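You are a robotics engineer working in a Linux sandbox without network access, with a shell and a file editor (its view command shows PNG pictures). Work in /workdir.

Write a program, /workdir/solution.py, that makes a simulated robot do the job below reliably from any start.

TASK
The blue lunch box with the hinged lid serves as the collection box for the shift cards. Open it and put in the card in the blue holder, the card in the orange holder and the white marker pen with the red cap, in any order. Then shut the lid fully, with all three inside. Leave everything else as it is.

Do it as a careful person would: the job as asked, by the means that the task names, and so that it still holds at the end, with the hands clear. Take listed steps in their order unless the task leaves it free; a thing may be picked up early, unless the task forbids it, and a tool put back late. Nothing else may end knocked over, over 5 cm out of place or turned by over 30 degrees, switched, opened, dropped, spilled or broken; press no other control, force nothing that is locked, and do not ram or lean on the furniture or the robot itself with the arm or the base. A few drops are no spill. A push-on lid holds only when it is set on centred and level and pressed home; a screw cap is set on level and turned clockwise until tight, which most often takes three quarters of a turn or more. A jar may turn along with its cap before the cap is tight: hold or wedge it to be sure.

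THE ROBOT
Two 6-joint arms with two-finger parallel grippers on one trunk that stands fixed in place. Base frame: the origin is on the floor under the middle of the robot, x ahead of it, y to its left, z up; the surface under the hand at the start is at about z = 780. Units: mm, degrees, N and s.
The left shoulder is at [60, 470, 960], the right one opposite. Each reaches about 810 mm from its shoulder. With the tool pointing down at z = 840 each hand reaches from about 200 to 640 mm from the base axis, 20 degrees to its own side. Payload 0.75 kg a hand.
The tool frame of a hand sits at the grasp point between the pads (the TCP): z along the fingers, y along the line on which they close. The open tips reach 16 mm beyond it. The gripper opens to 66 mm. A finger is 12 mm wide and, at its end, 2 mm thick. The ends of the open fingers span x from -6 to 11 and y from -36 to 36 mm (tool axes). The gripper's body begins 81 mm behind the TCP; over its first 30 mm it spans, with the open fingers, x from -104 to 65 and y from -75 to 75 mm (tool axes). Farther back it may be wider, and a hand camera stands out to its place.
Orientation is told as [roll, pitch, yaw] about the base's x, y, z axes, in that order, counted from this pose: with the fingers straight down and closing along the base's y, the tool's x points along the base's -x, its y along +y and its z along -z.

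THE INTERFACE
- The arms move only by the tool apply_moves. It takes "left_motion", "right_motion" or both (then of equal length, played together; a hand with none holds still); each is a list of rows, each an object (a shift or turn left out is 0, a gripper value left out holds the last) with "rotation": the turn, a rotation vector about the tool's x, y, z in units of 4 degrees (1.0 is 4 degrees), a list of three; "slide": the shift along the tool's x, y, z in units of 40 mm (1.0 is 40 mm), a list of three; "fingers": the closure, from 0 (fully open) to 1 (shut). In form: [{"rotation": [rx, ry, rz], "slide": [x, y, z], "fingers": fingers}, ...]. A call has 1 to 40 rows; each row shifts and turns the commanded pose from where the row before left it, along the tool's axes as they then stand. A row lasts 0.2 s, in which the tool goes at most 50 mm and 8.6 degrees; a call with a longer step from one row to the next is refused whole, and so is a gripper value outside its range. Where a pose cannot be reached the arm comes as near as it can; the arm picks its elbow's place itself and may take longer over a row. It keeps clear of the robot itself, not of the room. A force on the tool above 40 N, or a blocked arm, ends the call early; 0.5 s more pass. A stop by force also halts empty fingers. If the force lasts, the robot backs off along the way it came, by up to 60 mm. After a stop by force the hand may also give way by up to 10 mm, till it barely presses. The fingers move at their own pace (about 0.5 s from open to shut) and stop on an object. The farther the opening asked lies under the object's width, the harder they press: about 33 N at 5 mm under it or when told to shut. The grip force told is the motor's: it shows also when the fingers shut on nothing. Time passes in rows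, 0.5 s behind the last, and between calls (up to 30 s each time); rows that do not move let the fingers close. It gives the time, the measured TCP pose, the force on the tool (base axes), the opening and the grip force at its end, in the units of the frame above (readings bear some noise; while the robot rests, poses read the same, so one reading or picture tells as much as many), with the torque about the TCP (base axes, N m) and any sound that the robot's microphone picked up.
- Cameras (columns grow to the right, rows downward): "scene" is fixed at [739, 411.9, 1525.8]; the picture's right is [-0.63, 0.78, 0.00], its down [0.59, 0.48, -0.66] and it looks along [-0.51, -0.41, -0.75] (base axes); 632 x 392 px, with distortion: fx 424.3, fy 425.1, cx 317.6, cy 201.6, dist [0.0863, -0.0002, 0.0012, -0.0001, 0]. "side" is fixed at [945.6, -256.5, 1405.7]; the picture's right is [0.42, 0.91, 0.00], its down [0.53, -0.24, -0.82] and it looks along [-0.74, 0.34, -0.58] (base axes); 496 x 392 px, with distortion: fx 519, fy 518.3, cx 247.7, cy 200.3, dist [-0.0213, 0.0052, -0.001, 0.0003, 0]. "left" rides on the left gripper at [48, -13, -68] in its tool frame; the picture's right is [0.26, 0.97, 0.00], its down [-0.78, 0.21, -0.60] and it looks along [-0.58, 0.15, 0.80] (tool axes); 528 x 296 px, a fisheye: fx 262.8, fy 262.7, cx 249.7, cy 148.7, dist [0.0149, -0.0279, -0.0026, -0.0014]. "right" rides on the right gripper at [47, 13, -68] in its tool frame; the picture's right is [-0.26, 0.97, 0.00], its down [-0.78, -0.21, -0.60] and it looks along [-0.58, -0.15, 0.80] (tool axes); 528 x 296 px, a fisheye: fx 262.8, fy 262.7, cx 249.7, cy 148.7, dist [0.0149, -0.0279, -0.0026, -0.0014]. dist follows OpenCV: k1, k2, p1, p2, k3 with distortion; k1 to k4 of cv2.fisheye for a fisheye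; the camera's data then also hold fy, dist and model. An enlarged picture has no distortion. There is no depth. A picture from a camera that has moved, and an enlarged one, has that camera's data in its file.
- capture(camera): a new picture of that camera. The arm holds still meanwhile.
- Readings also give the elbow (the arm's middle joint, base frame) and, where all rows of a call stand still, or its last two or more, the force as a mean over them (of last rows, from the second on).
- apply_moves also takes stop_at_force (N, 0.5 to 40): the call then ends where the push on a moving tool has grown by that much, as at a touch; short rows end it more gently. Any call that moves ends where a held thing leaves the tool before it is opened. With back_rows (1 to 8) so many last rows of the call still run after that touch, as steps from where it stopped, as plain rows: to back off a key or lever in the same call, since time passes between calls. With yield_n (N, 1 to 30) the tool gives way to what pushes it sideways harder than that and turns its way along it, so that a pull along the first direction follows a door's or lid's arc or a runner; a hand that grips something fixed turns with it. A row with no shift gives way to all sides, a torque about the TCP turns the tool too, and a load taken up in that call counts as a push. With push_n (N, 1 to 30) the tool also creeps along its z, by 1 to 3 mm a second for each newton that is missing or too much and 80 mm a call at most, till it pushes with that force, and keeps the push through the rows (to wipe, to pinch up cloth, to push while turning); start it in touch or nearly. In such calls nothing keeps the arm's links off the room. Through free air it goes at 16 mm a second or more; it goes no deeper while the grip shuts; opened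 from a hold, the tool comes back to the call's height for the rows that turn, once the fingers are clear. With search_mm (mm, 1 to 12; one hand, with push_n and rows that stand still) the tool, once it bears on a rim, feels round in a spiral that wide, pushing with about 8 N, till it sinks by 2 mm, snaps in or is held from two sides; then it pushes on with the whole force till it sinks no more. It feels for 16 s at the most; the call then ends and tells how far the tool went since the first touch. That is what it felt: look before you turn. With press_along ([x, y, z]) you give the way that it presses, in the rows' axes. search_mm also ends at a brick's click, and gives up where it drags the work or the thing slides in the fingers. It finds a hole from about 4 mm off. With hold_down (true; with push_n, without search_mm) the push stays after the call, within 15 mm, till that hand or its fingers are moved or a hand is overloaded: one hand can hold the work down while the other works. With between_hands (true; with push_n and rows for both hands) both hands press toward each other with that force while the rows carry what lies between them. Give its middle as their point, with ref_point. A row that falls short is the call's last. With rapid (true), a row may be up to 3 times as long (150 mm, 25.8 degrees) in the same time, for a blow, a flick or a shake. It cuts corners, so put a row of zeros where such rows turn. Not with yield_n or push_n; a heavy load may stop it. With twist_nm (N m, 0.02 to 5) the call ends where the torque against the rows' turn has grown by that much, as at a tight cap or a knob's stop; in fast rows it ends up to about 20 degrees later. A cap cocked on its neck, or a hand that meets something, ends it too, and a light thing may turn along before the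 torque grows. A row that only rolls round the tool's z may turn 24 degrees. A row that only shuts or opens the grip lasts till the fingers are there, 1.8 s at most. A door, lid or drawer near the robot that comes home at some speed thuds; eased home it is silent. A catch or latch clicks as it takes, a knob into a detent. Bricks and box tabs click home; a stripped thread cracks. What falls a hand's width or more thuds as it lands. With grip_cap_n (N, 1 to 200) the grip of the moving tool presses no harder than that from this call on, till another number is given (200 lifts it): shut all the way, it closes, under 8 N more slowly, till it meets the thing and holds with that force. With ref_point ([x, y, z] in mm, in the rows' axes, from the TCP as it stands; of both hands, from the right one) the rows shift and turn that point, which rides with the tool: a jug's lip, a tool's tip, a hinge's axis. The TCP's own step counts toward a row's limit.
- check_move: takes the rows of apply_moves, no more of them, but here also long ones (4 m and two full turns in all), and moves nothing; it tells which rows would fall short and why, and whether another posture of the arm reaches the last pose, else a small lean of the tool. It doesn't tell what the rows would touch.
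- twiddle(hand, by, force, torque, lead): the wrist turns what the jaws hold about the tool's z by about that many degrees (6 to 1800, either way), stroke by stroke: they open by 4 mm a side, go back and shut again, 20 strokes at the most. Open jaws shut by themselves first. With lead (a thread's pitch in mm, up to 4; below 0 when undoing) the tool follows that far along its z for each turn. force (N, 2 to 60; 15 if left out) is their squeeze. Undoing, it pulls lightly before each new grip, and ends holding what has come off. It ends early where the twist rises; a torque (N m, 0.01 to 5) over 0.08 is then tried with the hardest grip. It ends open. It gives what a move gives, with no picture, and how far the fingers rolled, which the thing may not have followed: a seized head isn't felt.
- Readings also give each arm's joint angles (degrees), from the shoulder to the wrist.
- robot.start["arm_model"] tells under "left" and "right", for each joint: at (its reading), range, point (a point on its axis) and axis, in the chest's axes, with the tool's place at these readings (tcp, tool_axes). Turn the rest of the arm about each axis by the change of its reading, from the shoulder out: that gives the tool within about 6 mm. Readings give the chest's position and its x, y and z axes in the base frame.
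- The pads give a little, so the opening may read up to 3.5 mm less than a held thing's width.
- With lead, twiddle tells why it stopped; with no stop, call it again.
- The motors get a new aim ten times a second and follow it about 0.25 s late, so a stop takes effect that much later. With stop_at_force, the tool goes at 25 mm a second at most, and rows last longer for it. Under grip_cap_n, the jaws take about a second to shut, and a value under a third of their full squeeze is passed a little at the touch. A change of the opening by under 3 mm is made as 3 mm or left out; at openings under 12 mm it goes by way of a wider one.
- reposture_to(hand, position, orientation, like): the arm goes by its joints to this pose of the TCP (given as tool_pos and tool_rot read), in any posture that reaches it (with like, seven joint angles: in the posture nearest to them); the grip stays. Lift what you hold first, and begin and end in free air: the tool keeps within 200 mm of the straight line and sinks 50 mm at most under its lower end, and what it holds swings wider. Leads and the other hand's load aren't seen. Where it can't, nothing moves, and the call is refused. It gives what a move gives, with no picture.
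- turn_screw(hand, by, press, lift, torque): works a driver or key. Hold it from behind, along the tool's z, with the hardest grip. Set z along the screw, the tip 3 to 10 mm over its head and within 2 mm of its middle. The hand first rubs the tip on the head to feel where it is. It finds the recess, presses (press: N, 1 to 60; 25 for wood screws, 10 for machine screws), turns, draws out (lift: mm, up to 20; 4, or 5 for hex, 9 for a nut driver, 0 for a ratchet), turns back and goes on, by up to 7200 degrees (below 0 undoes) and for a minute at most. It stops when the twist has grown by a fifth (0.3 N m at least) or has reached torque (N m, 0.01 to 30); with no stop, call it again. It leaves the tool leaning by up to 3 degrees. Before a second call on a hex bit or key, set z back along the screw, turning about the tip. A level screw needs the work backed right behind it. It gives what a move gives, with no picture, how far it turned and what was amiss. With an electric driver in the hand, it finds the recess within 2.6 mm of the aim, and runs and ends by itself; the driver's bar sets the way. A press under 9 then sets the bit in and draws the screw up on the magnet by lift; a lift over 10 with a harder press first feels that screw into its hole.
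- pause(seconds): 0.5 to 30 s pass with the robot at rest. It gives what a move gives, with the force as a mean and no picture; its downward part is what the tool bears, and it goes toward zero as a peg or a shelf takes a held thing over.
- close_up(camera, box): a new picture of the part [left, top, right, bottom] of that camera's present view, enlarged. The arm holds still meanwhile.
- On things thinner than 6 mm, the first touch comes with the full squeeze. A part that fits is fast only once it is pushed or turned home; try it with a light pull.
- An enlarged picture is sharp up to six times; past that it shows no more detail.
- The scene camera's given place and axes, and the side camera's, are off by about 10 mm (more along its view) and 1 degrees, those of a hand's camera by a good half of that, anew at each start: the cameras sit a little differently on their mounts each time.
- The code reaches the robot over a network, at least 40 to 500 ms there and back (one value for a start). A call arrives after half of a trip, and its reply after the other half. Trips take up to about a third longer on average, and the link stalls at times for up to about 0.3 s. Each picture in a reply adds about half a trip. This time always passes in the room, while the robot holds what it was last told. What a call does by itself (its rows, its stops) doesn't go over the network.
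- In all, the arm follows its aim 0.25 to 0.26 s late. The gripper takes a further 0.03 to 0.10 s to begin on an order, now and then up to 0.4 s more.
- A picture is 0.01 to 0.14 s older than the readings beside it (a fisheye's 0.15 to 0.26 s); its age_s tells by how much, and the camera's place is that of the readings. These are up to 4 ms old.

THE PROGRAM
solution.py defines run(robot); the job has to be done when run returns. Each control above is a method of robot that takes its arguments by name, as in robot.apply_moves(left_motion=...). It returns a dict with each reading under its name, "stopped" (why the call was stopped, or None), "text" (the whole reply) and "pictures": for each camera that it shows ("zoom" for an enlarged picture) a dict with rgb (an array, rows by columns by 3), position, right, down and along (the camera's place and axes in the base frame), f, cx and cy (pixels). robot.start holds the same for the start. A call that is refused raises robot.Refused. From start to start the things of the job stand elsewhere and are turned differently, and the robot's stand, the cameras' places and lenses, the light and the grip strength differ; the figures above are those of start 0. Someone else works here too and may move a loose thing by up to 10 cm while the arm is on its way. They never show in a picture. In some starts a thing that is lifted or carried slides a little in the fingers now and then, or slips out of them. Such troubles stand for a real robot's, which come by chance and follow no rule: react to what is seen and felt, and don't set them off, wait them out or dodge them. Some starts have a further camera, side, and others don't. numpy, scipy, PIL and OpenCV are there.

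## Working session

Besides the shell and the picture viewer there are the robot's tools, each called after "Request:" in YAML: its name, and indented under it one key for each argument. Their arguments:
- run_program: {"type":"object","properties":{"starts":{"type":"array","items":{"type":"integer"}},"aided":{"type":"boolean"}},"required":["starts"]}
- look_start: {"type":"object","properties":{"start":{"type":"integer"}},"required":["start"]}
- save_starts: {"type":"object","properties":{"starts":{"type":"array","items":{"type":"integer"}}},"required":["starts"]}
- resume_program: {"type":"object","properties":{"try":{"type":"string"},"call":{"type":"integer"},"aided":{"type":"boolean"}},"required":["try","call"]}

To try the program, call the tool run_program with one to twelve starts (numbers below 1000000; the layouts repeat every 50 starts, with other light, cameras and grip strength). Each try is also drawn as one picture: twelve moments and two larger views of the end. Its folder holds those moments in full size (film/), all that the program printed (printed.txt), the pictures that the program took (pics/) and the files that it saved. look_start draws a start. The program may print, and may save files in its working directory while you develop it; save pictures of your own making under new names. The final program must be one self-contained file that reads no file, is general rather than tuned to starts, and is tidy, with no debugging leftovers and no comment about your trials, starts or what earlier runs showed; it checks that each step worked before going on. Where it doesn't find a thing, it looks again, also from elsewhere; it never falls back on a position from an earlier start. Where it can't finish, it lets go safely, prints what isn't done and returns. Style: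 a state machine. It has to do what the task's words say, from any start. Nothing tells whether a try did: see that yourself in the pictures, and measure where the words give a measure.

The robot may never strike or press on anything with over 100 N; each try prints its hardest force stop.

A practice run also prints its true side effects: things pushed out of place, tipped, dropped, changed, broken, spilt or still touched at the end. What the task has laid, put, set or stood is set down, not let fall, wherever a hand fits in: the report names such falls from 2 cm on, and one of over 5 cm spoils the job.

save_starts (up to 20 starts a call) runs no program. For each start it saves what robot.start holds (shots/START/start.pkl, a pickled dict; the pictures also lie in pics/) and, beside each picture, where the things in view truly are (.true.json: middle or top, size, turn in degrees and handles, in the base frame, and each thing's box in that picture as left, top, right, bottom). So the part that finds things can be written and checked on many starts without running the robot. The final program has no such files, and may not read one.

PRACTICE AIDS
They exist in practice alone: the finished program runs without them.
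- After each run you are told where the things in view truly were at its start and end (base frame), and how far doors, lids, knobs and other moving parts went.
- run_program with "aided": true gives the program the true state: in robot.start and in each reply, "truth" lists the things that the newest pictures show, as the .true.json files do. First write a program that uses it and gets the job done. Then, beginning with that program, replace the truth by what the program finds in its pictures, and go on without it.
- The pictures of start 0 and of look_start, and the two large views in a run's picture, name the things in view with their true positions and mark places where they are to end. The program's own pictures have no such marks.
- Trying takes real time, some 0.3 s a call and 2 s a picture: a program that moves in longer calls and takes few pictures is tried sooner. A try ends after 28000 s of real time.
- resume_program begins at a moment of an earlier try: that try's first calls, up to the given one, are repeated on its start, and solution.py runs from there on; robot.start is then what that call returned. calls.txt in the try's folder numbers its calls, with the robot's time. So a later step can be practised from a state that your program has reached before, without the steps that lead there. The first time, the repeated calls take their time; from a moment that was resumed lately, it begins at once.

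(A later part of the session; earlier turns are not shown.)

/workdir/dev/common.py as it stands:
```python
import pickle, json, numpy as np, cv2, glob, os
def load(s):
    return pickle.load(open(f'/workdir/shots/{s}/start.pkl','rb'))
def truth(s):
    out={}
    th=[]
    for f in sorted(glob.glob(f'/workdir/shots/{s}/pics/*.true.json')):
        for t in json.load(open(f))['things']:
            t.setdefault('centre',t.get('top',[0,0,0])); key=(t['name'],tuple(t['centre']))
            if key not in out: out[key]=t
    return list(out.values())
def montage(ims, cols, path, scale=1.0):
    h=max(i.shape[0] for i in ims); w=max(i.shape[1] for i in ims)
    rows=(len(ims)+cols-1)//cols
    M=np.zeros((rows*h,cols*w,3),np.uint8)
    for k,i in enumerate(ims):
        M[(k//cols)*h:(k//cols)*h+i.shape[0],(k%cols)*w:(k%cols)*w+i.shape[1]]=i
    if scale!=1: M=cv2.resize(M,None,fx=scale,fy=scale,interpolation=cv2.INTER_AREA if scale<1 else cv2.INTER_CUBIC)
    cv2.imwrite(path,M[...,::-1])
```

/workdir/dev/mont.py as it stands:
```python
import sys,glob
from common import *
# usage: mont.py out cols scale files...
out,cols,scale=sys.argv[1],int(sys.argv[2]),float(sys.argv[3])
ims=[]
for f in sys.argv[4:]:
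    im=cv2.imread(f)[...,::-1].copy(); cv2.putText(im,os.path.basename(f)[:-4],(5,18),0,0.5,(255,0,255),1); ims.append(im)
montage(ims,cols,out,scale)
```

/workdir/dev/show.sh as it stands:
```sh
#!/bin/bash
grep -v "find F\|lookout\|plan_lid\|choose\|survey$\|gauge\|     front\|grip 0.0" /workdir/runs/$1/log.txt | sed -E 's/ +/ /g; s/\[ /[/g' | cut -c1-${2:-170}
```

Request:
run_program:
  starts: [7,10,11,12,13,16,17,21]
  aided: true

```text
start 7: the program ran to its end; ended at 454 s after 170 calls; force stops 0; side effects: none; picture: runs/024_start7/film.png
truly, at the start (base frame, mm): second lunch box lid middle [392.0, 10.0, 847.0], turned to -0.0 degrees (shut 0.0, open 105.0); shift card holder middle [251.0, 148.0, 783.0], turned -21.0 degrees; shift card holder middle [388.0, -174.0, 783.0], turned -36.0 degrees; marker pen middle [274.0, -65.0, 789.0], turned -70.0 degrees; height gauge plunger middle [600.0, -210.0, 1004.0], slid to -0.0 (shut 0.0, open 60.0); height gauge set key middle [600.0, -181.0, 977.0], slid to -0.0 (shut 0.0, open 5.0); steel hob knob middle [299.0, -292.0, 792.0], turned 176.0 degrees; steel hob knob middle [351.0, -291.0, 792.0], turned -180.0 degrees; steel hob knob middle [398.0, -292.0, 792.0], turned -177.0 degrees; lunch box middle [395.0, 10.0, 801.0], turned -90.0 degrees; 20 mm gauge block middle [465.0, -250.0, 790.0], turned -176.0 degrees; drilled valve casting middle [512.0, -38.0, 792.0], turned 180.0 degrees; drilled valve casting middle [587.0, -39.0, 792.0], turned 180.0 degrees; cotton rag middle [437.0, -452.0, 781.0], its own corners [[571.0, -364.0, 781.0], [314.0, -359.0, 782.0], [307.0, -531.0, 781.0], [563.0, -536.0, 781.0]], 100% lying open
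truly, at the end (base frame, mm): second lunch box lid middle [399.0, 9.0, 847.0], turned to -0.0 degrees (shut 0.0, open 105.0); shift card holder middle [394.0, 33.0, 787.0], turned -2.0 degrees; shift card holder middle [395.0, -36.0, 787.0], turned -19.0 degrees; marker pen middle [377.0, 11.0, 798.0], turned -92.0 degrees; steel hob knob middle [299.0, -292.0, 792.0], turned 176.0 degrees; steel hob knob middle [351.0, -291.0, 792.0], turned -180.0 degrees; steel hob knob middle [398.0, -292.0, 792.0], turned -177.0 degrees; 20 mm gauge block middle [465.0, -250.0, 790.0], turned -176.0 degrees; cotton rag middle [437.0, -452.0, 781.0], its own corners [[571.0, -364.0, 781.0], [314.0, -359.0, 782.0], [307.0, -531.0, 781.0], [563.0, -536.0, 781.0]], 100% lying open; height gauge plunger middle [600.0, -210.0, 1004.0], slid to -0.0 (shut 0.0, open 60.0); lunch box middle [401.0, 8.0, 801.0], turned -92.0 degrees; height gauge set key middle [600.0, -181.0, 977.0], slid to -0.0 (shut 0.0, open 5.0)
truly, parts that move: second lunch box lid turns from 0 (shut) to 105 (open) degrees: -0 at the start, -0 to 105 on the way, -0 at the end; height gauge plunger slides from 0 (shut) to 60 (open) mm: -0 at the start, -0 to -0 on the way, -0 at the end; height gauge set key slides from 0 (shut) to 5 (open) mm: -0 at the start, -0 to -0 on the way, -0 at the end
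Done: both cards and the pen are in the shut box.
{'open_lid': 1, 'aim': 3, 'pick': 3, 'stow': 3, 'shut_lid': 1, 'drag': 1, ('moved', 'box'): 1} 372s

start 10: the program ran to its end; ended at 447 s after 164 calls; force stops 0; side effects: none; picture: runs/024_start10/film.png
truly, at the start (base frame, mm): second lunch box lid middle [470.0, 51.0, 847.0], turned to -0.0 degrees (shut 0.0, open 105.0); shift card holder middle [382.0, 229.0, 783.0], turned 37.0 degrees; shift card holder middle [338.0, -152.0, 783.0], turned 31.0 degrees; marker pen middle [300.0, 126.0, 789.0], turned 1.0 degrees; steel hob knob middle [299.0, -242.0, 792.0], turned 176.0 degrees; steel hob knob middle [351.0, -241.0, 792.0], turned -180.0 degrees; height gauge set key middle [600.0, -131.0, 977.0], slid to -0.0 (shut 0.0, open 5.0); height gauge plunger middle [600.0, -160.0, 1004.0], slid to -0.0 (shut 0.0, open 60.0); lunch box middle [473.0, 51.0, 801.0], turned -87.0 degrees; steel hob knob middle [398.0, -242.0, 792.0], turned -177.0 degrees; 20 mm gauge block middle [465.0, -200.0, 790.0], turned -176.0 degrees; drilled valve casting middle [605.0, 12.0, 792.0], turned 180.0 degrees; main bench right drawer middle [520.0, 214.0, 666.0], slid to 0.0 (shut 0.0, open 320.0)
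truly, at the end (base frame, mm): second lunch box lid middle [482.0, 50.0, 847.0], turned to -0.0 degrees (shut 0.0, open 105.0); shift card holder middle [482.0, 72.0, 787.0], turned 4.0 degrees; lunch box top [485.0, 50.0, 784.0], turned -86.0 degrees; shift card holder middle [486.0, 30.0, 791.0], turned 154.0 degrees; marker pen middle [474.0, 49.0, 805.0], turned 95.0 degrees; steel hob knob middle [299.0, -242.0, 792.0], turned 176.0 degrees; steel hob knob middle [351.0, -241.0, 792.0], turned -180.0 degrees; steel hob knob middle [398.0, -242.0, 792.0], turned -177.0 degrees; 20 mm gauge block middle [465.0, -200.0, 790.0], turned -176.0 degrees; cotton rag middle [437.0, -402.0, 781.0], its own corners [[571.0, -314.0, 781.0], [314.0, -309.0, 782.0], [307.0, -481.0, 781.0], [563.0, -486.0, 781.0]], 100% lying open
truly, parts that move: second lunch box lid turns from 0 (shut) to 105 (open) degrees: -0 at the start, -0 to 105 on the way, -0 at the end; height gauge set key slides from 0 (shut) to 5 (open) mm: -0 at the start, -0 to -0 on the way, -0 at the end; height gauge plunger slides from 0 (shut) to 60 (open) mm: -0 at the start, -0 to -0 on the way, -0 at the end; main bench right drawer slides from 0 (shut) to 320 (open) mm: 0 at the start, 0 to 0 on the way, 0 at the end
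Done: both cards and the pen are in the shut box.
{'pick': 4, 'set_down': 1, ('moved', 'orange card'): 1, 'open_lid': 1, 'aim': 3, 'stow': 3, 'shut_lid': 1} 387s

start 11: the program ran to its end; ended at 457 s after 168 calls; force stops 0; side effects: none; picture: runs/024_start11/film.png
truly, at the start (base frame, mm): second lunch box lid middle [447.0, 1.0, 847.0], turned to -0.0 degrees (shut 0.0, open 105.0); shift card holder middle [519.0, 195.0, 783.0], turned -168.0 degrees; shift card holder middle [293.0, -194.0, 783.0], turned 177.0 degrees; marker pen middle [251.0, 16.0, 789.0], turned 101.0 degrees; lunch box middle [447.0, 4.0, 801.0], turned -8.0 degrees; steel hob knob middle [299.0, -342.0, 792.0], turned 176.0 degrees; steel hob knob middle [351.0, -341.0, 792.0], turned -180.0 degrees; height gauge set key middle [600.0, -231.0, 977.0], slid to -0.0 (shut 0.0, open 5.0); height gauge plunger middle [600.0, -260.0, 1004.0], slid to -0.0 (shut 0.0, open 60.0); steel hob knob middle [398.0, -342.0, 792.0], turned -177.0 degrees; 20 mm gauge block middle [465.0, -300.0, 790.0], turned -176.0 degrees; drilled valve casting middle [557.0, -128.0, 792.0], turned 180.0 degrees
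truly, at the end (base frame, mm): second lunch box lid middle [449.0, 10.0, 847.0], turned to -0.0 degrees (shut 0.0, open 105.0); shift card holder middle [404.0, 19.0, 787.0], turned 173.0 degrees; lunch box top [449.0, 12.0, 784.0], turned -8.0 degrees; shift card holder middle [429.0, 8.0, 793.0], turned 82.0 degrees; marker pen middle [428.0, 12.0, 805.0], turned 23.0 degrees; steel hob knob middle [299.0, -342.0, 792.0], turned 176.0 degrees; steel hob knob middle [351.0, -341.0, 792.0], turned -180.0 degrees; steel hob knob middle [398.0, -342.0, 792.0], turned -177.0 degrees; 20 mm gauge block middle [465.0, -300.0, 790.0], turned -176.0 degrees; height gauge plunger middle [600.0, -260.0, 1004.0], slid to -0.0 (shut 0.0, open 60.0); height gauge set key middle [600.0, -231.0, 977.0], slid to -0.0 (shut 0.0, open 5.0)
truly, parts that move: second lunch box lid turns from 0 (shut) to 105 (open) degrees: -0 at the start, -0 to 105 on the way, -0 at the end; height gauge set key slides from 0 (shut) to 5 (open) mm: -0 at the start, -0 to -0 on the way, -0 at the end; height gauge plunger slides from 0 (shut) to 60 (open) mm: -0 at the start, -0 to -0 on the way, -0 at the end; main bench right drawer slides from 0 (shut) to 320 (open) mm: 0 at the start, 0 to 0 on the way, 0 at the end
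Done: both cards and the pen are in the shut box.
{'pick': 4, 'set_down': 1, ('moved', 'blue card'): 1, 'open_lid': 1, 'aim': 3, 'stow': 3, 'shut_lid': 1} 388s

start 12: the program ran to its end; ended at 304 s after 101 calls; force stops 0; side effects: none; picture: runs/024_start12/film.png
truly, at the start (base frame, mm): second lunch box lid middle [534.0, 163.0, 847.0], turned to -0.0 degrees (shut 0.0, open 105.0); shift card holder middle [408.0, 307.0, 783.0], turned 73.0 degrees; lunch box top [534.0, 166.0, 784.0], turned -3.0 degrees; shift card holder middle [391.0, -103.0, 783.0], turned -111.0 degrees; marker pen middle [364.0, 160.0, 789.0], turned 96.0 degrees; cotton rag middle [488.0, -402.0, 781.0], its own corners [[621.0, -313.0, 781.0], [365.0, -309.0, 782.0], [357.0, -481.0, 781.0], [614.0, -486.0, 781.0]], 100% lying open; steel hob knob middle [401.0, -241.0, 792.0], turned -180.0 degrees; steel hob knob middle [349.0, -242.0, 792.0], turned 176.0 degrees; steel hob knob middle [448.0, -242.0, 792.0], turned -177.0 degrees; 20 mm gauge block middle [515.0, -200.0, 790.0], turned -176.0 degrees; height gauge plunger middle [650.0, -160.0, 1004.0], slid to -0.0 (shut 0.0, open 60.0); lunch box middle [534.0, 166.0, 801.0], turned -3.0 degrees; height gauge set key middle [650.0, -131.0, 977.0], slid to -0.0 (shut 0.0, open 5.0)
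truly, at the end (base frame, mm): second lunch box lid middle [534.0, 163.0, 847.0], turned to -0.0 degrees (shut 0.0, open 105.0); shift card holder middle [358.0, 301.0, 783.0], turned 28.0 degrees; shift card holder middle [391.0, -103.0, 783.0], turned -111.0 degrees; marker pen middle [364.0, 160.0, 789.0], turned 96.0 degrees; steel hob knob middle [349.0, -242.0, 792.0], turned 176.0 degrees; steel hob knob middle [401.0, -241.0, 792.0], turned -180.0 degrees; steel hob knob middle [448.0, -242.0, 792.0], turned -177.0 degrees
truly, parts that move: second lunch box lid turns from 0 (shut) to 105 (open) degrees: -0 at the start, -0 to -0 on the way, -0 at the end; height gauge plunger slides from 0 (shut) to 60 (open) mm: -0 at the start, -0 to -0 on the way, -0 at the end; height gauge set key slides from 0 (shut) to 5 (open) mm: -0 at the start, -0 to -0 on the way, -0 at the end; main bench right drawer slides from 0 (shut) to 320 (open) mm: 0 at the start, 0 to 0 on the way, 0 at the end
Setback in open_lid: the box is not where it was
Setback in open_lid: the box is not where it was
Setback in open_lid: the box is not where it was
Setback in open_lid: the box is not where it was
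Setback in open_lid: the box is not where it was
Setback in open_lid: the box is not where it was
Setback in open_lid: the box is not where it was
Giving up: too many tries at open_lid.
Not done: the blue card is not in the box; the orange card is not in the box; the pen is not in the box.
{'pick': 1, 'set_down': 1, ('moved', 'blue card'): 1, 'open_lid': 8, 'recover': 7} 278s

start 13: the program ran to its end; ended at 395 s after 150 calls; force stops 0; side effects: none; picture: runs/024_start13/film.png
truly, at the start (base frame, mm): second lunch box lid middle [453.0, -27.0, 847.0], turned to -0.0 degrees (shut 0.0, open 105.0); shift card holder middle [412.0, 196.0, 783.0], turned 123.0 degrees; shift card holder middle [392.0, -192.0, 783.0], turned -1.0 degrees; marker pen middle [248.0, -8.0, 789.0], turned -142.0 degrees; height gauge plunger middle [600.0, -210.0, 1004.0], slid to -0.0 (shut 0.0, open 60.0); height gauge set key middle [600.0, -181.0, 977.0], slid to -0.0 (shut 0.0, open 5.0); steel hob knob middle [299.0, -292.0, 792.0], turned 176.0 degrees; steel hob knob middle [351.0, -291.0, 792.0], turned -180.0 degrees; steel hob knob middle [398.0, -292.0, 792.0], turned -177.0 degrees; 20 mm gauge block middle [465.0, -250.0, 790.0], turned -176.0 degrees; lunch box middle [456.0, -27.0, 801.0], turned -96.0 degrees
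truly, at the end (base frame, mm): second lunch box lid middle [461.0, -28.0, 847.0], turned to -0.0 degrees (shut 0.0, open 105.0); shift card holder middle [465.0, -8.0, 787.0], turned -20.0 degrees; lunch box top [464.0, -28.0, 784.0], turned -96.0 degrees; shift card holder middle [460.0, -74.0, 787.0], turned -21.0 degrees; marker pen middle [458.0, -32.0, 799.0], turned 85.0 degrees; steel hob knob middle [299.0, -292.0, 792.0], turned 176.0 degrees; steel hob knob middle [351.0, -291.0, 792.0], turned -180.0 degrees; steel hob knob middle [398.0, -292.0, 792.0], turned -177.0 degrees; 20 mm gauge block middle [465.0, -250.0, 790.0], turned -176.0 degrees; cotton rag middle [437.0, -452.0, 781.0], its own corners [[571.0, -364.0, 781.0], [314.0, -359.0, 782.0], [307.0, -531.0, 781.0], [563.0, -536.0, 781.0]], 100% lying open; height gauge plunger middle [600.0, -210.0, 1004.0], slid to -0.0 (shut 0.0, open 60.0); height gauge set key middle [600.0, -181.0, 977.0], slid to -0.0 (shut 0.0, open 5.0)
truly, parts that move: second lunch box lid turns from 0 (shut) to 105 (open) degrees: -0 at the start, -0 to 105 on the way, -0 at the end; height gauge plunger slides from 0 (shut) to 60 (open) mm: -0 at the start, -0 to -0 on the way, -0 at the end; height gauge set key slides from 0 (shut) to 5 (open) mm: -0 at the start, -0 to -0 on the way, -0 at the end; main bench right drawer slides from 0 (shut) to 320 (open) mm: 0 at the start, 0 to 0 on the way, 0 at the end
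Done: both cards and the pen are in the shut box.
{'open_lid': 1, 'aim': 3, 'pick': 3, 'stow': 3, 'shut_lid': 1} 334s

start 16: the program ran to its end; ended at 869 s after 307 calls; force stops 0; side effects: none; picture: runs/024_start16/film.png
truly, at the start (base frame, mm): second lunch box lid middle [525.0, -26.0, 847.0], turned to -0.0 degrees (shut 0.0, open 105.0); shift card holder middle [667.0, 203.0, 783.0], turned -175.0 degrees; shift card holder middle [340.0, -194.0, 783.0], turned -137.0 degrees; marker pen middle [276.0, 110.0, 789.0], turned 106.0 degrees; height gauge plunger middle [600.0, -210.0, 1004.0], slid to -0.0 (shut 0.0, open 60.0); height gauge set key middle [600.0, -181.0, 977.0], slid to -0.0 (shut 0.0, open 5.0); steel hob knob middle [299.0, -292.0, 792.0], turned 176.0 degrees; steel hob knob middle [351.0, -291.0, 792.0], turned -180.0 degrees; steel hob knob middle [398.0, -292.0, 792.0], turned -177.0 degrees; 20 mm gauge block middle [465.0, -250.0, 790.0], turned -176.0 degrees; lunch box middle [522.0, -26.0, 801.0], turned 92.0 degrees
truly, at the end (base frame, mm): second lunch box lid middle [537.0, -24.0, 847.0], turned to -0.0 degrees (shut 0.0, open 105.0); shift card holder middle [518.0, -25.0, 787.0], turned 81.0 degrees; shift card holder middle [533.0, -47.0, 793.0], turned -174.0 degrees; marker pen middle [550.0, 2.0, 801.0], turned 115.0 degrees; steel hob knob middle [299.0, -292.0, 792.0], turned 176.0 degrees; steel hob knob middle [351.0, -291.0, 792.0], turned -180.0 degrees; steel hob knob middle [398.0, -292.0, 792.0], turned -177.0 degrees; 20 mm gauge block middle [465.0, -250.0, 790.0], turned -176.0 degrees; cotton rag middle [437.0, -452.0, 781.0], its own corners [[571.0, -364.0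, 781.0], [314.0, -359.0, 782.0], [307.0, -531.0, 781.0], [563.0, -536.0, 781.0]], 100% lying open; height gauge plunger middle [600.0, -210.0, 1004.0], slid to -0.0 (shut 0.0, open 60.0)
truly, parts that move: second lunch box lid turns from 0 (shut) to 105 (open) degrees: -0 at the start, -0 to 105 on the way, -0 at the end; height gauge plunger slides from 0 (shut) to 60 (open) mm: -0 at the start, -0 to -0 on the way, -0 at the end; height gauge set key slides from 0 (shut) to 5 (open) mm: -0 at the start, -0 to -0 on the way, -0 at the end; main bench right drawer slides from 0 (shut) to 320 (open) mm: 0 at the start, 0 to 0 on the way, 0 at the end
Setback in survey: no camera shows the box
Setback in survey: no camera shows the box
Setback in survey: no camera shows the box
Setback in press_lid: the box has been moved
Done: both cards and the pen are in the shut box.
{'pick': 4, 'set_down': 1, ('moved', 'pen'): 1, 'drag': 4, ('moved', 'box'): 4, 'open_lid': 1, 'aim': 3, 'stow': 3, 'shut_lid': 1, 'recover': 4, 'press_lid': 2} 877s

start 17: the program ran to its end; ended at 580 s after 218 calls; force stops 0; side effects: none; picture: runs/024_start17/film.png
truly, at the start (base frame, mm): second lunch box lid middle [479.0, 124.0, 847.0], turned to -0.0 degrees (shut 0.0, open 105.0); shift card holder middle [476.0, 278.0, 783.0], turned 6.0 degrees; shift card holder middle [327.0, -178.0, 783.0], turned -81.0 degrees; marker pen middle [294.0, 71.0, 789.0], turned -151.0 degrees; lunch box middle [479.0, 127.0, 801.0], turned 2.0 degrees; height gauge set key middle [600.0, -181.0, 977.0], slid to -0.0 (shut 0.0, open 5.0); height gauge plunger middle [600.0, -210.0, 1004.0], slid to -0.0 (shut 0.0, open 60.0); steel hob knob middle [299.0, -292.0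, 792.0], turned 176.0 degrees; steel hob knob middle [351.0, -291.0, 792.0], turned -180.0 degrees; steel hob knob middle [398.0, -292.0, 792.0], turned -177.0 degrees; drilled valve casting middle [557.0, 10.0, 792.0], turned -180.0 degrees; 20 mm gauge block middle [465.0, -250.0, 790.0], turned -176.0 degrees; main bench right drawer middle [520.0, 164.0, 666.0], slid to 0.0 (shut 0.0, open 320.0)
truly, at the end (base frame, mm): second lunch box lid middle [485.0, 134.0, 847.0], turned to -0.0 degrees (shut 0.0, open 105.0); shift card holder middle [458.0, 137.0, 787.0], turned -105.0 degrees; shift card holder middle [459.0, 129.0, 793.0], turned -90.0 degrees; marker pen middle [464.0, 121.0, 805.0], turned 165.0 degrees; steel hob knob middle [299.0, -292.0, 792.0], turned 176.0 degrees; steel hob knob middle [351.0, -291.0, 792.0], turned -180.0 degrees; steel hob knob middle [398.0, -292.0, 792.0], turned -177.0 degrees; 20 mm gauge block middle [465.0, -250.0, 790.0], turned -176.0 degrees; lunch box middle [485.0, 136.0, 801.0], turned 1.0 degrees; cotton rag middle [438.0, -452.0, 781.0], its own corners [[571.0, -363.0, 781.0], [315.0, -359.0, 782.0], [307.0, -531.0, 781.0], [564.0, -536.0, 781.0]], 100% lying open; height gauge plunger middle [600.0, -210.0, 1004.0], slid to -0.0 (shut 0.0, open 60.0); height gauge set key middle [600.0, -181.0, 977.0], slid to -0.0 (shut 0.0, open 5.0)
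truly, parts that move: second lunch box lid turns from 0 (shut) to 105 (open) degrees: -0 at the start, -0 to 105 on the way, -0 at the end; height gauge set key slides from 0 (shut) to 5 (open) mm: -0 at the start, -0 to -0 on the way, -0 at the end; height gauge plunger slides from 0 (shut) to 60 (open) mm: -0 at the start, -0 to -0 on the way, -0 at the end; main bench right drawer slides from 0 (shut) to 320 (open) mm: 0 at the start, 0 to 0 on the way, 0 at the end
Setback in pick: the orange card is not where it was
Done: both cards and the pen are in the shut box.
{'pick': 7, 'set_down': 3, ('moved', 'orange card'): 2, ('moved', 'blue card'): 1, 'open_lid': 1, 'aim': 4, 'stow': 3, 'recover': 1, 'shut_lid': 1} 525s

start 21: the program ran to its end; ended at 482 s after 187 calls; force stops 0; side effects: none; picture: runs/024_start21/film.png
truly, at the start (base frame, mm): second lunch box lid middle [510.0, 67.0, 847.0], turned to -0.0 degrees (shut 0.0, open 105.0); shift card holder middle [671.0, 179.0, 783.0], turned -39.0 degrees; shift card holder middle [340.0, -105.0, 783.0], turned 33.0 degrees; marker pen middle [347.0, 138.0, 789.0], turned 130.0 degrees; height gauge set key middle [600.0, -181.0, 977.0], slid to -0.0 (shut 0.0, open 5.0); height gauge plunger middle [600.0, -210.0, 1004.0], slid to -0.0 (shut 0.0, open 60.0); lunch box middle [513.0, 68.0, 801.0], turned -77.0 degrees; steel hob knob middle [299.0, -292.0, 792.0], turned 176.0 degrees; steel hob knob middle [351.0, -291.0, 792.0], turned -180.0 degrees; steel hob knob middle [398.0, -292.0, 792.0], turned -177.0 degrees; 20 mm gauge block middle [465.0, -250.0, 790.0], turned -176.0 degrees
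truly, at the end (base frame, mm): second lunch box lid middle [523.0, 70.0, 847.0], turned to -0.0 degrees (shut 0.0, open 105.0); shift card holder middle [524.0, 93.0, 787.0], turned 177.0 degrees; shift card holder middle [523.0, 95.0, 793.0], turned 163.0 degrees; marker pen middle [507.0, 90.0, 805.0], turned 103.0 degrees; steel hob knob middle [299.0, -292.0, 792.0], turned 176.0 degrees; steel hob knob middle [351.0, -291.0, 792.0], turned -180.0 degrees; steel hob knob middle [398.0, -292.0, 792.0], turned -177.0 degrees; 20 mm gauge block middle [465.0, -250.0, 790.0], turned -176.0 degrees; cotton rag middle [438.0, -452.0, 781.0], its own corners [[571.0, -363.0, 781.0], [315.0, -359.0, 782.0], [307.0, -531.0, 781.0], [564.0, -536.0, 781.0]], 100% lying open; height gauge plunger middle [600.0, -210.0, 1004.0], slid to -0.0 (shut 0.0, open 60.0); height gauge set key middle [600.0, -181.0, 977.0], slid to -0.0 (shut 0.0, open 5.0)
truly, parts that move: second lunch box lid turns from 0 (shut) to 105 (open) degrees: -0 at the start, -0 to 105 on the way, -0 at the end; height gauge set key slides from 0 (shut) to 5 (open) mm: -0 at the start, -0 to -0 on the way, -0 at the end; height gauge plunger slides from 0 (shut) to 60 (open) mm: -0 at the start, -0 to -0 on the way, -0 at the end; main bench right drawer slides from 0 (shut) to 320 (open) mm: 0 at the start, 0 to 0 on the way, 0 at the end
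Done: both cards and the pen are in the shut box.
{'pick': 5, 'set_down': 2, ('moved', 'orange card'): 1, ('moved', 'blue card'): 1, 'open_lid': 1, 'aim': 3, 'stow': 3, 'shut_lid': 1} 422s
```

```bash
cd /workdir; grep -v "lookout\|choose\|gauge\|     front\|grip 0.0" runs/024_start12/log.txt | sed -E 's/ +/ /g; s/\[ /[/g' | cut -c1-150 | sed -n '28,50p'; grep lookout runs/024_start12/log.txt | tail -2; echo; dev/show.sh 024_start16 150 | grep -v "line \|sight [bop][lre]\|transport\|find H . card\|GATE" | tail -75
```

```text
 grip 0 52.6
 line left off [0.5 0.1 -2. ] F [0.1, 0.4, -9.9] w 52.6
[28 71s] set_down blue card left 0.0 [0. 0. 0.] False
 transport 0.1 of 0.0 len 49 spin -44
 line left off [0.2 0.6 -0.1] F [1.5, -1.3, 5.9] w 52.6
 line left off [-0.2 -0.3 1.4] F [2.0, 1.8, -10.0] w 65.9
[32 78s] survey
 find F632 shut 140 (sc 0.64 sup 0.64, ([540.2, 181.1, 230.5]), err, ([6.8, 15.1, -36.6]), x, ([-0., 0., -0.]))
 find F496 shut 140 (sc 0.85 sup 0.99, ([532.6, 169.2, 269.9]), err, ([-0.9, 3.2, 2.8]), x, ([-0., 0., 0.]))
 find F632 open 140 (sc 0.28 sup 0.12, ([533.4, 61.8, 316.8]), err, ([-0. , -104.2, 49.7]), x, ([-0., -0., -0.]))
 find F496 open 140 (sc 0.71 sup 0.37, ([532.1, 161. , 269.9]), err, ([-1.3, -5. , 2.8]), x, ([0., -0., -0.]))
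 find F632 blue card 130 None
 find F496 blue card 130 (sc 0.65 sup 0.98, ([352.2, 297.1, 30.3]), err, ([-5.8, -3.9, 2.3]), x, ([-0., 0., 0.]))
 find F632 orange card 130 (sc 0.68 sup 0.98, ([260.3, 42. , 32.3]), err, ([-130.7, 145. , -36.7]), x, ([0., -0., 0.]))
 find F496 orange card 130 None
 find F632 pen 130 (sc 0.41 sup 0.98, ([395.8, 271.3, 59.3]), err, ([31.8, 111.3, -36.7]), x, ([0., -0., 0.]))
 find F496 pen 130 (sc 0.63 sup 1.00, ([364.7, 157.7, 99.1]), err, ([0.7, -2.3, 3.1]), x, ([-0., 0., 0.]))
 = shut -0.0 box [534.8 172.7 258.3] [1.4 6.7 -8.9] home [532.6 169.1 89.9] front 0.89 {'o': [260.0, 42.0, 32.0], 'p': [365.0, 158.0, 99.0], 'b': [352
[35 90s] open_lid
 plan_lid Opening left 0.4 0.0
 sight box None twist [-0.1 -0.5 -4.1] lift 0.3
 EXC Setback('the box is not where it was')
[38 100s] recover
     lookout left 0.5 [ 20. 100. 100.]
     lookout left 0.5 [ 20. 100. 100.]

 played box reached [3. -1.5 6.8] lid -0.0 box [314. 20. 4.]
 = shut -0.0 box [312.9 15.9 4.3] [-1.1 -4.1 0.3] home [521.6 -31.7 2.3] front 1.33 {'b': [667.0, 193.0, 5.0], 'o': [340.0, -200.0, 43.0], 'p': [362.0
[74 320s] open_lid
 sight box (sup 0.82, err, ([2.1, 1.8, 0.3]), dev, ([1.1, 1. , 0.2, 0.4, 0.6, 0.5])) twist [-1.4 -1.9 0.7] lift -12.5
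 played box reached [-0.3 1.2 -1.2] lid 105.0 box [302. 18.4 5.1]
 = open 105.0 box [301. 13.7 5.1] [-1. -4.7 -0.1] home [521.6 -31.7 2.3] front 1.51 {'b': [668.0, 197.0, 5.0], 'o': [340.0, -200.0, 43.0], 'p': [362.0
[92 375s] aim
 sight box (sup 0.68, err, ([-2.3, 1.2, -0.1]), dev, ([0.6, 0.4, 0.2, 0.3, 0.4, 1.3])) twist [1.8 1.2 0.1] lift -5.7
[96 388s] pick blue card left 1.2 [-30. -22. 0.] True
 find H blue card 35 (sc 0.37 sup 0.99, ([669.2, 207.2, 5.7]), err, ([2.2, 4.2, 0.7]), x, ([2.2, -4.2, 6.4]))
 find H blue card 35 (sc 0.75 sup 0.99, ([668.1, 208.3, 5.5]), err, ([1.1, 5.3, 0.5]), x, ([0.9, 0.8, 1.1]))
 touched: lift 1.6
 grip 0 52.9
[109 414s] stow blue card left 1.1 [-30. -22. 0.] True
 inside 0.73 [286. 22.7 82.5] [1. 4.7 2.5]
 = open 105.0 box [301. 13.9 5.2] [-1. -4.4 0. ] home [521.6 -31.7 2.3] front 1.51 {'o': [340.0, -200.0, 43.0], 'p': [362.0, 174.0, 178.0]} ['blue car
[126 465s] aim
 sight box (sup 0.60, err, ([2.9, -4.4, 0. ]), dev, ([0.7, 0.9, 0.1, 0.4, 0.4, 1.4])) twist [-2.5 -0.4 1.8] lift 1.7
[129 476s] pick orange card right 0.1 [0. 0. 0.] True
 find H orange card 35 (sc 0.74 sup 1.00, ([342.5, -197.4, 43. ]), err, ([2.5, -3.4, -0. ]), x, ([0.9, -1.3, -0.5]))
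 find H orange card 35 (sc 0.79 sup 0.99, ([343.2, -198.1, 43.1]), err, ([3.2, -4.1, 0.1]), x, ([0. , -0.9, -0.9]))
 touched: lift 0.2
 grip 0 52.9
[141 498s] stow orange card right 0.1 [0. 0. 0.] True
 inside 0.70 [307. -7.1 7.5] [7. -4.1 2.5]
 = open 105.0 box [300.9 14.1 5.2] [-1.1 -4.3 0.1] home [521.6 -31.7 2.3] front 1.51 {'p': [362.0, 174.0, 178.0]} ['blue card', 'orange card']
[155 541s] aim
 sight box (sup 0.74, err, ([-3.7, 2.9, 0.1]), dev, ([1.1, 0.5, 0.2, 0.3, 0.7, 0.7])) twist [-0.9 0.2 1.3] lift -1.7
[158 549s] pick pen left 0.1 [0. 0. 0.] True
 find H pen 35 (sc 0.74 sup 0.92, ([357.4, 180.2, 178.7]), err, ([-3.6, 1.2, -0.3]), x, ([0. , -1.1, 0.6]))
 find H pen 35 (sc 0.72 sup 0.80, ([358.7, 180. , 179.2]), err, ([-2.3, 1. , 0.2]), x, ([-0.3, -0.6, -0.8]))
 touched: lift -1.5
 grip 0 15.5
[171 572s] stow pen left 0.2 [0. 0. 0.] True
 inside 0.75 [312.9 47.1 112.5] [-4.1 3.1 -0.5]
 = open 105.0 box [301. 14.1 5.2] [-1. -4.3 0. ] home [521.6 -31.7 2.3] front 1.51 {} ['blue card', 'orange card', 'pen']
[186 611s] shut_lid
 sight box (sup 0.53, err, ([-6.8, 0.1, 0. ]), dev, ([0.4, 0.8, 0.2, 0.3, 0.2, 0.9])) twist [-1. 0.5 1.9] lift -4.1
 call 196 ['heard: click'] lid -0.0
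 played box reached [-1.6 -2.1 10.4] lid -0.0 box [303. 17.4 5.1]
 = shut -0.0 box [302.2 13.2 5.1] [-0.8 -4.2 -0.1] home [521.6 -31.7 2.3] front 1.51 {} ['blue card', 'orange card', 'pen']
[200 650s] drag box right 0.2 
 sight box (sup 0.77, err, ([6.2, -7.4, -0.1]), dev, ([1.1, 3.6, 0.2, 1.6, 0.7, 1.3])) twist [-0.4 -0.6 1.7] lift -1.4
 touched: lift -6.0
 played box reached [-2.3 4.6 6.1] lid -0.0 box [531. -24.6 5.1]
 find H shut 140 (sc 0.44 sup 0.08, ([476.3, -13.8, 35.1]), err, ([-54.7, 10.9, 29.9]), x, ([0.1, 0.2, -0.2]))
 find H open 140 (sc 0.30 sup 0.05, ([462.6, 8. , 32.2]), err, ([-68.4, 32.6, 27.1]), x, ([-0. , -0.1, -0.2]))
 EXC Setback('no camera shows the box')
[224 700s] recover
 find H shut 140 (sc 0.44 sup 0.11, ([476.4, -12.3, 30.7]), err, ([-54.6, 12.3, 25.5]), x, ([0. , 0.6, -0.3]))
 find H open 140 (sc 0.35 sup 0.22, ([448.4, -5.6, 2.8]), err, ([-82.6, 19. , -2.4]), x, ([-0.2, -0.2, 0.3]))
 EXC Setback('no camera shows the box')
[234 722s] recover
 find H shut 140 (sc 0.44 sup 0.11, ([473.3, -15.4, 34.9]), err, ([-57.7, 9.2, 29.8]), x, ([0.2, 0.4, -0.1]))
 find H open 140 (sc 0.30 sup 0.04, ([456.1, 14.4, 33.9]), err, ([-74.9, 39. , 28.8]), x, ([-0.1, -0.1, 0.1]))
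 EXC Setback('no camera shows the box')
[244 741s] recover
 find H shut 140 (sc 0.44 sup 0.46, ([518.7, -4.7, 5.6]), err, ([-12.3, 19.9, 0.4]), x, ([-1.2, -1.7, 0.6]))
 find H open 140 (sc 0.30 sup 0.05, ([463.1, 9.2, 32.8]), err, ([-67.9, 33.8, 27.6]), x, ([-0. , -0.1, -0.1]))
 = shut -0.0 box [518.7 -4.7 5.6] [-12.3 19.9 0.4] home [521.6 -31.7 2.3] front 1.51 {} ['blue card', 'orange card', 'pen']
[254 761s] press_lid
 sight box (sup 0.95, err, ([3. , 6. , 0.4]), dev, ([1.9, 1.1, 0.2, 0.5, 0.9, 0.7])) twist [2. -0.9 2.4] lift -5.6
 EXC Setback('the box has been moved')
[262 780s] recover
 = shut -0.0 box [530.1 -30.1 5.3] [-0.9 -5.5 0.2] home [533. -57.1 2.3] front 1.51 {} ['blue card', 'orange card', 'pen']
[270 797s] press_lid
 sight box (sup 0.99, err, ([1.9, -3.2, 0.2]), dev, ([1. , 0.8, 0.6, 0.3, 0.4, 0.7])) twist [-1.5 -0. 2.9] lift -1.0
 played box reached [3.1 3.2 18.8] lid -0.0 box [533.3 -21.9 5.8]
 = shut -0.0 box [533.5 -27.5 6. ] [0.2 -5.6 0.3] home [533. -57.1 2.3] front 1.51 {} ['blue card', 'orange card', 'pen']
[286 835s] drag box right 0.2 
 sight box (sup 0.80, err, ([4. , -4.6, 0.3]), dev, ([1. , 3.6, 0.2, 1.6, 0.6, 1.4])) twist [0.8 0.2 2.1] lift -1.0
 touched: lift -5.5
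 played box reached [-2.1 6.3 6.6] lid -0.0 box [533.3 -23.9 5.8]
 = shut -0.0 box [533.5 -29.4 6. ] [0.2 -5.5 0.2] home [533. -57.1 2.3] front 1.51 {} ['blue card', 'orange card', 'pen']
[305 876s] finish
```

```bash
cd /workdir; sed -E 's/ +/ /g; s/\[ /[/g' runs/024_start12/log.txt | cut -c1-150 | head -12; echo; dev/show.sh 024_start16 150 | grep -v "sight [bop][lre]\|transport\|find H . card\|GATE" | head -48; grep -n berth runs/024_start16/log.txt; ls runs/024_start12/pics | head -20 | tr '\n' ' '; python3 dev/mont.py tmp/m.png 2 1.2 runs/024_start12/pics/00[4-9]_s*.png runs/024_start12/pics/01[0-6]_[lrz]*.png
```

```text
[0 0s] find_box
 find F632 shut 400 (sc 0.52 sup 0.23, ([529.6, 172.8, 126.6]), err, ([-3.9, 6.8, -140.5]), x, ([0. , 0. , 1.1]))
 find F496 shut 400 (sc 0.85 sup 0.98, ([539.9, 174.1, 87.6]), err, ([6.4, 8.1, -179.6]), x, ([-0.1, 0. , 2.6]))
 front -0.47 [529.1 184. 137.1]
 front -0.38 [539.4 173.4 87.6]
 gauge 0.19 [672. -140. 0.] [650. -160. 0.]
 lookout left 0.6 [-60. 0. 180.]
 lookout right 2.3 [-120. -120. 180.]
 find H shut 150 (sc 0.65 sup 0.88, ([531.9, 162. , 85.9]), err, ([-1.5, -4. , 178.7]), x, ([-0.5, 2. , -3. ]))
 front -0.04 [531.9 162. 85.9]
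 = shut -0.0 box [532.6 169.1 269.9] [-0.9 3.1 2.8] home [532.6 169.1 89.9] front 0.89 {} []
[12 31s] survey

[0 0s] find_box
 find H shut 150 (sc 0.56 sup 1.00, ([519.8, -28.1, 4.1]), err, ([-2.2, -2. , 1.8]), x, ([1.8, 1.2, -1.2]))
 = shut -0.0 box [521.6 -31.7 2.3] [-0.4 -5.5 -0. ] home [521.6 -31.7 2.3] front 1.33 {} []
 = shut -0.0 box [521.6 -31.7 2.3] [-0.4 -5.6 0. ] home [521.6 -31.7 2.3] front 1.33 {'b': [668.0, 197.0, 5.0], 'o': [340.0, -200.0, 43.0], 'p': [277.
 berth [-115.5 47.8 0. ]
[16 58s] pick pen left 0.1 [0. 0. 0.] False
 find H pen 35 (sc 0.70 sup 0.87, ([270.3, 113.3, 107.6]), err, ([-5.7, 3.3, 1.6]), x, ([0.3, 0.3, -1.6]))
 find H pen 35 (sc 0.76 sup 0.80, ([273.2, 113.4, 107.7]), err, ([-2.8, 3.4, 1.7]), x, ([-0.6, -0.3, -2. ]))
 line left off [-0.8 -0.7 3.7] F [3.2, -4.5, 16.4] w 34.9
 line left off [-0.7 -0.6 0.8] F [0.6, -5.5, 9.8] w 35.3
 touched: lift -2.2
 grip 0 15.5
 line left off [1.2 1. -0.7] F [-0.8, 0.1, -9.2] w 15.5
[29 87s] set_down pen left 0.1 [0. 0. 0.] False
 line left off [-0.7 0.1 0.3] F [3.4, -3.3, 5.6] w 15.5
 line left off [0.2 -0.6 0.6] F [-3.2, 1.6, -8.9] w 31.7
 = shut -0.0 box [521.6 -31.7 2.3] [-0.4 -5.5 -0. ] home [521.6 -31.7 2.3] front 1.33 {'b': [667.0, 193.0, 5.0], 'o': [340.0, -200.0, 43.0], 'p': [362
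 berth [-115.5 47.8 0. ]
[37 111s] drag box right 0.2 
 sight box (sup 0.95, err, ([2.4, -2.1, -0. ]), dev, ([1.5, 1.1, 0.2, 0.4, 0.7, 0.9])) twist [1. 1.4 2.5] lift -1.4
 line right off [1.3 0.5 9. ] F [-5.0, -3.4, 10.2] w 0.0
 line right off [1.4 0.7 7.1] F [-16.1, -16.0, 4.1] w 0.0
 touched: lift -5.4
 line right off [4. 0.6 7.3] F [11.3, 16.8, -0.9] w 0.0
 line right off [-0.7 2.2 0.3] F [0.6, 0.2, -9.5] w 0.0
 played box reached [4. 0.6 7.3] lid -0.0 box [409. 26. -0.]
 = shut -0.0 box [408. 20.4 -0.4] [-1. -5.6 -0.4] home [521.6 -31.7 2.3] front 1.33 {'b': [668.0, 197.0, 5.0], 'o': [340.0, -200.0, 43.0], 'p': [362.0
 berth [-100. 0. 0.]
[57 255s] drag box left 0.1 
 sight box (sup 1.00, err, ([0.8, 1.8, -0.4]), dev, ([1.2, 0.7, 0.2, 0.3, 0.7, 0.4])) twist [2. -1.1 1.2] lift -7.7
 line left off [1.6 -1. 8.6] F [5.5, -3.7, 14.7] w 0.0
 line left off [1.6 -1. 7. ] F [9.1, -6.4, 12.0] w 0.0
 touched: lift -11.2
 line left off [3. -1.5 6.8] F [12.2, -13.9, 1.2] w 0.0
 line left off [-1.7 -0.8 1.2] F [-0.7, 1.8, -8.4] w 0.0
 played box reached [3. -1.5 6.8] lid -0.0 box [314. 20. 4.]
 = shut -0.0 box [312.9 15.9 4.3] [-1.1 -4.1 0.3] home [521.6 -31.7 2.3] front 1.33 {'b': [667.0, 193.0, 5.0], 'o': [340.0, -200.0, 43.0], 'p': [362.0
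[74 320s] open_lid
 sight box (sup 0.82, err, ([2.1, 1.8, 0.3]), dev, ([1.1, 1. , 0.2, 0.4, 0.6, 0.5])) twist [-1.4 -1.9 0.7] lift -12.5
 line left off [-0.3 1.2 -1.2] F [11.4, -12.9, -1.8] w 0.0
 line left off [-0.5 0.7 1.6] F [-2.3, 0.4, -9.1] w 0.0
 played box reached [-0.3 1.2 -1.2] lid 105.0 box [302. 18.4 5.1]
 = open 105.0 box [301. 13.7 5.1] [-1. -4.7 -0.1] home [521.6 -31.7 2.3] front 1.51 {'b': [668.0, 197.0, 5.0], 'o': [340.0, -200.0, 43.0], 'p': [362.0
[92 375s] aim
 sight box (sup 0.68, err, ([-2.3, 1.2, -0.1]), dev, ([0.6, 0.4, 0.2, 0.3, 0.4, 1.3])) twist [1.8 1.2 0.1] lift -5.7
[96 388s] pick blue card left 1.2 [-30. -22. 0.] True
 find H blue card 35 (sc 0.37 sup 0.99, ([669.2, 207.2, 5.7]), err, ([2.2, 4.2, 0.7]), x, ([2.2, -4.2, 6.4]))
 find H blue card 35 (sc 0.75 sup 0.99, ([668.1, 208.3, 5.5]), err, ([1.1, 5.3, 0.5]), x, ([0.9, 0.8, 1.1]))
26:    berth [-115.5   47.8    0. ]
56:    berth [-115.5   47.8    0. ]
83:    berth [-100.    0.    0.]
000_left.json 000_left.png 000_right.json 000_right.png 000_scene.json 000_scene.png 000_side.json 000_side.png 007_scene.json 007_scene.png 008_side.json 008_side.png 009_zoom.json 009_zoom.png 010_zoom.json 010_zoom.png 015_left.json 015_left.png 019_scene.json 019_scene.png 
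```

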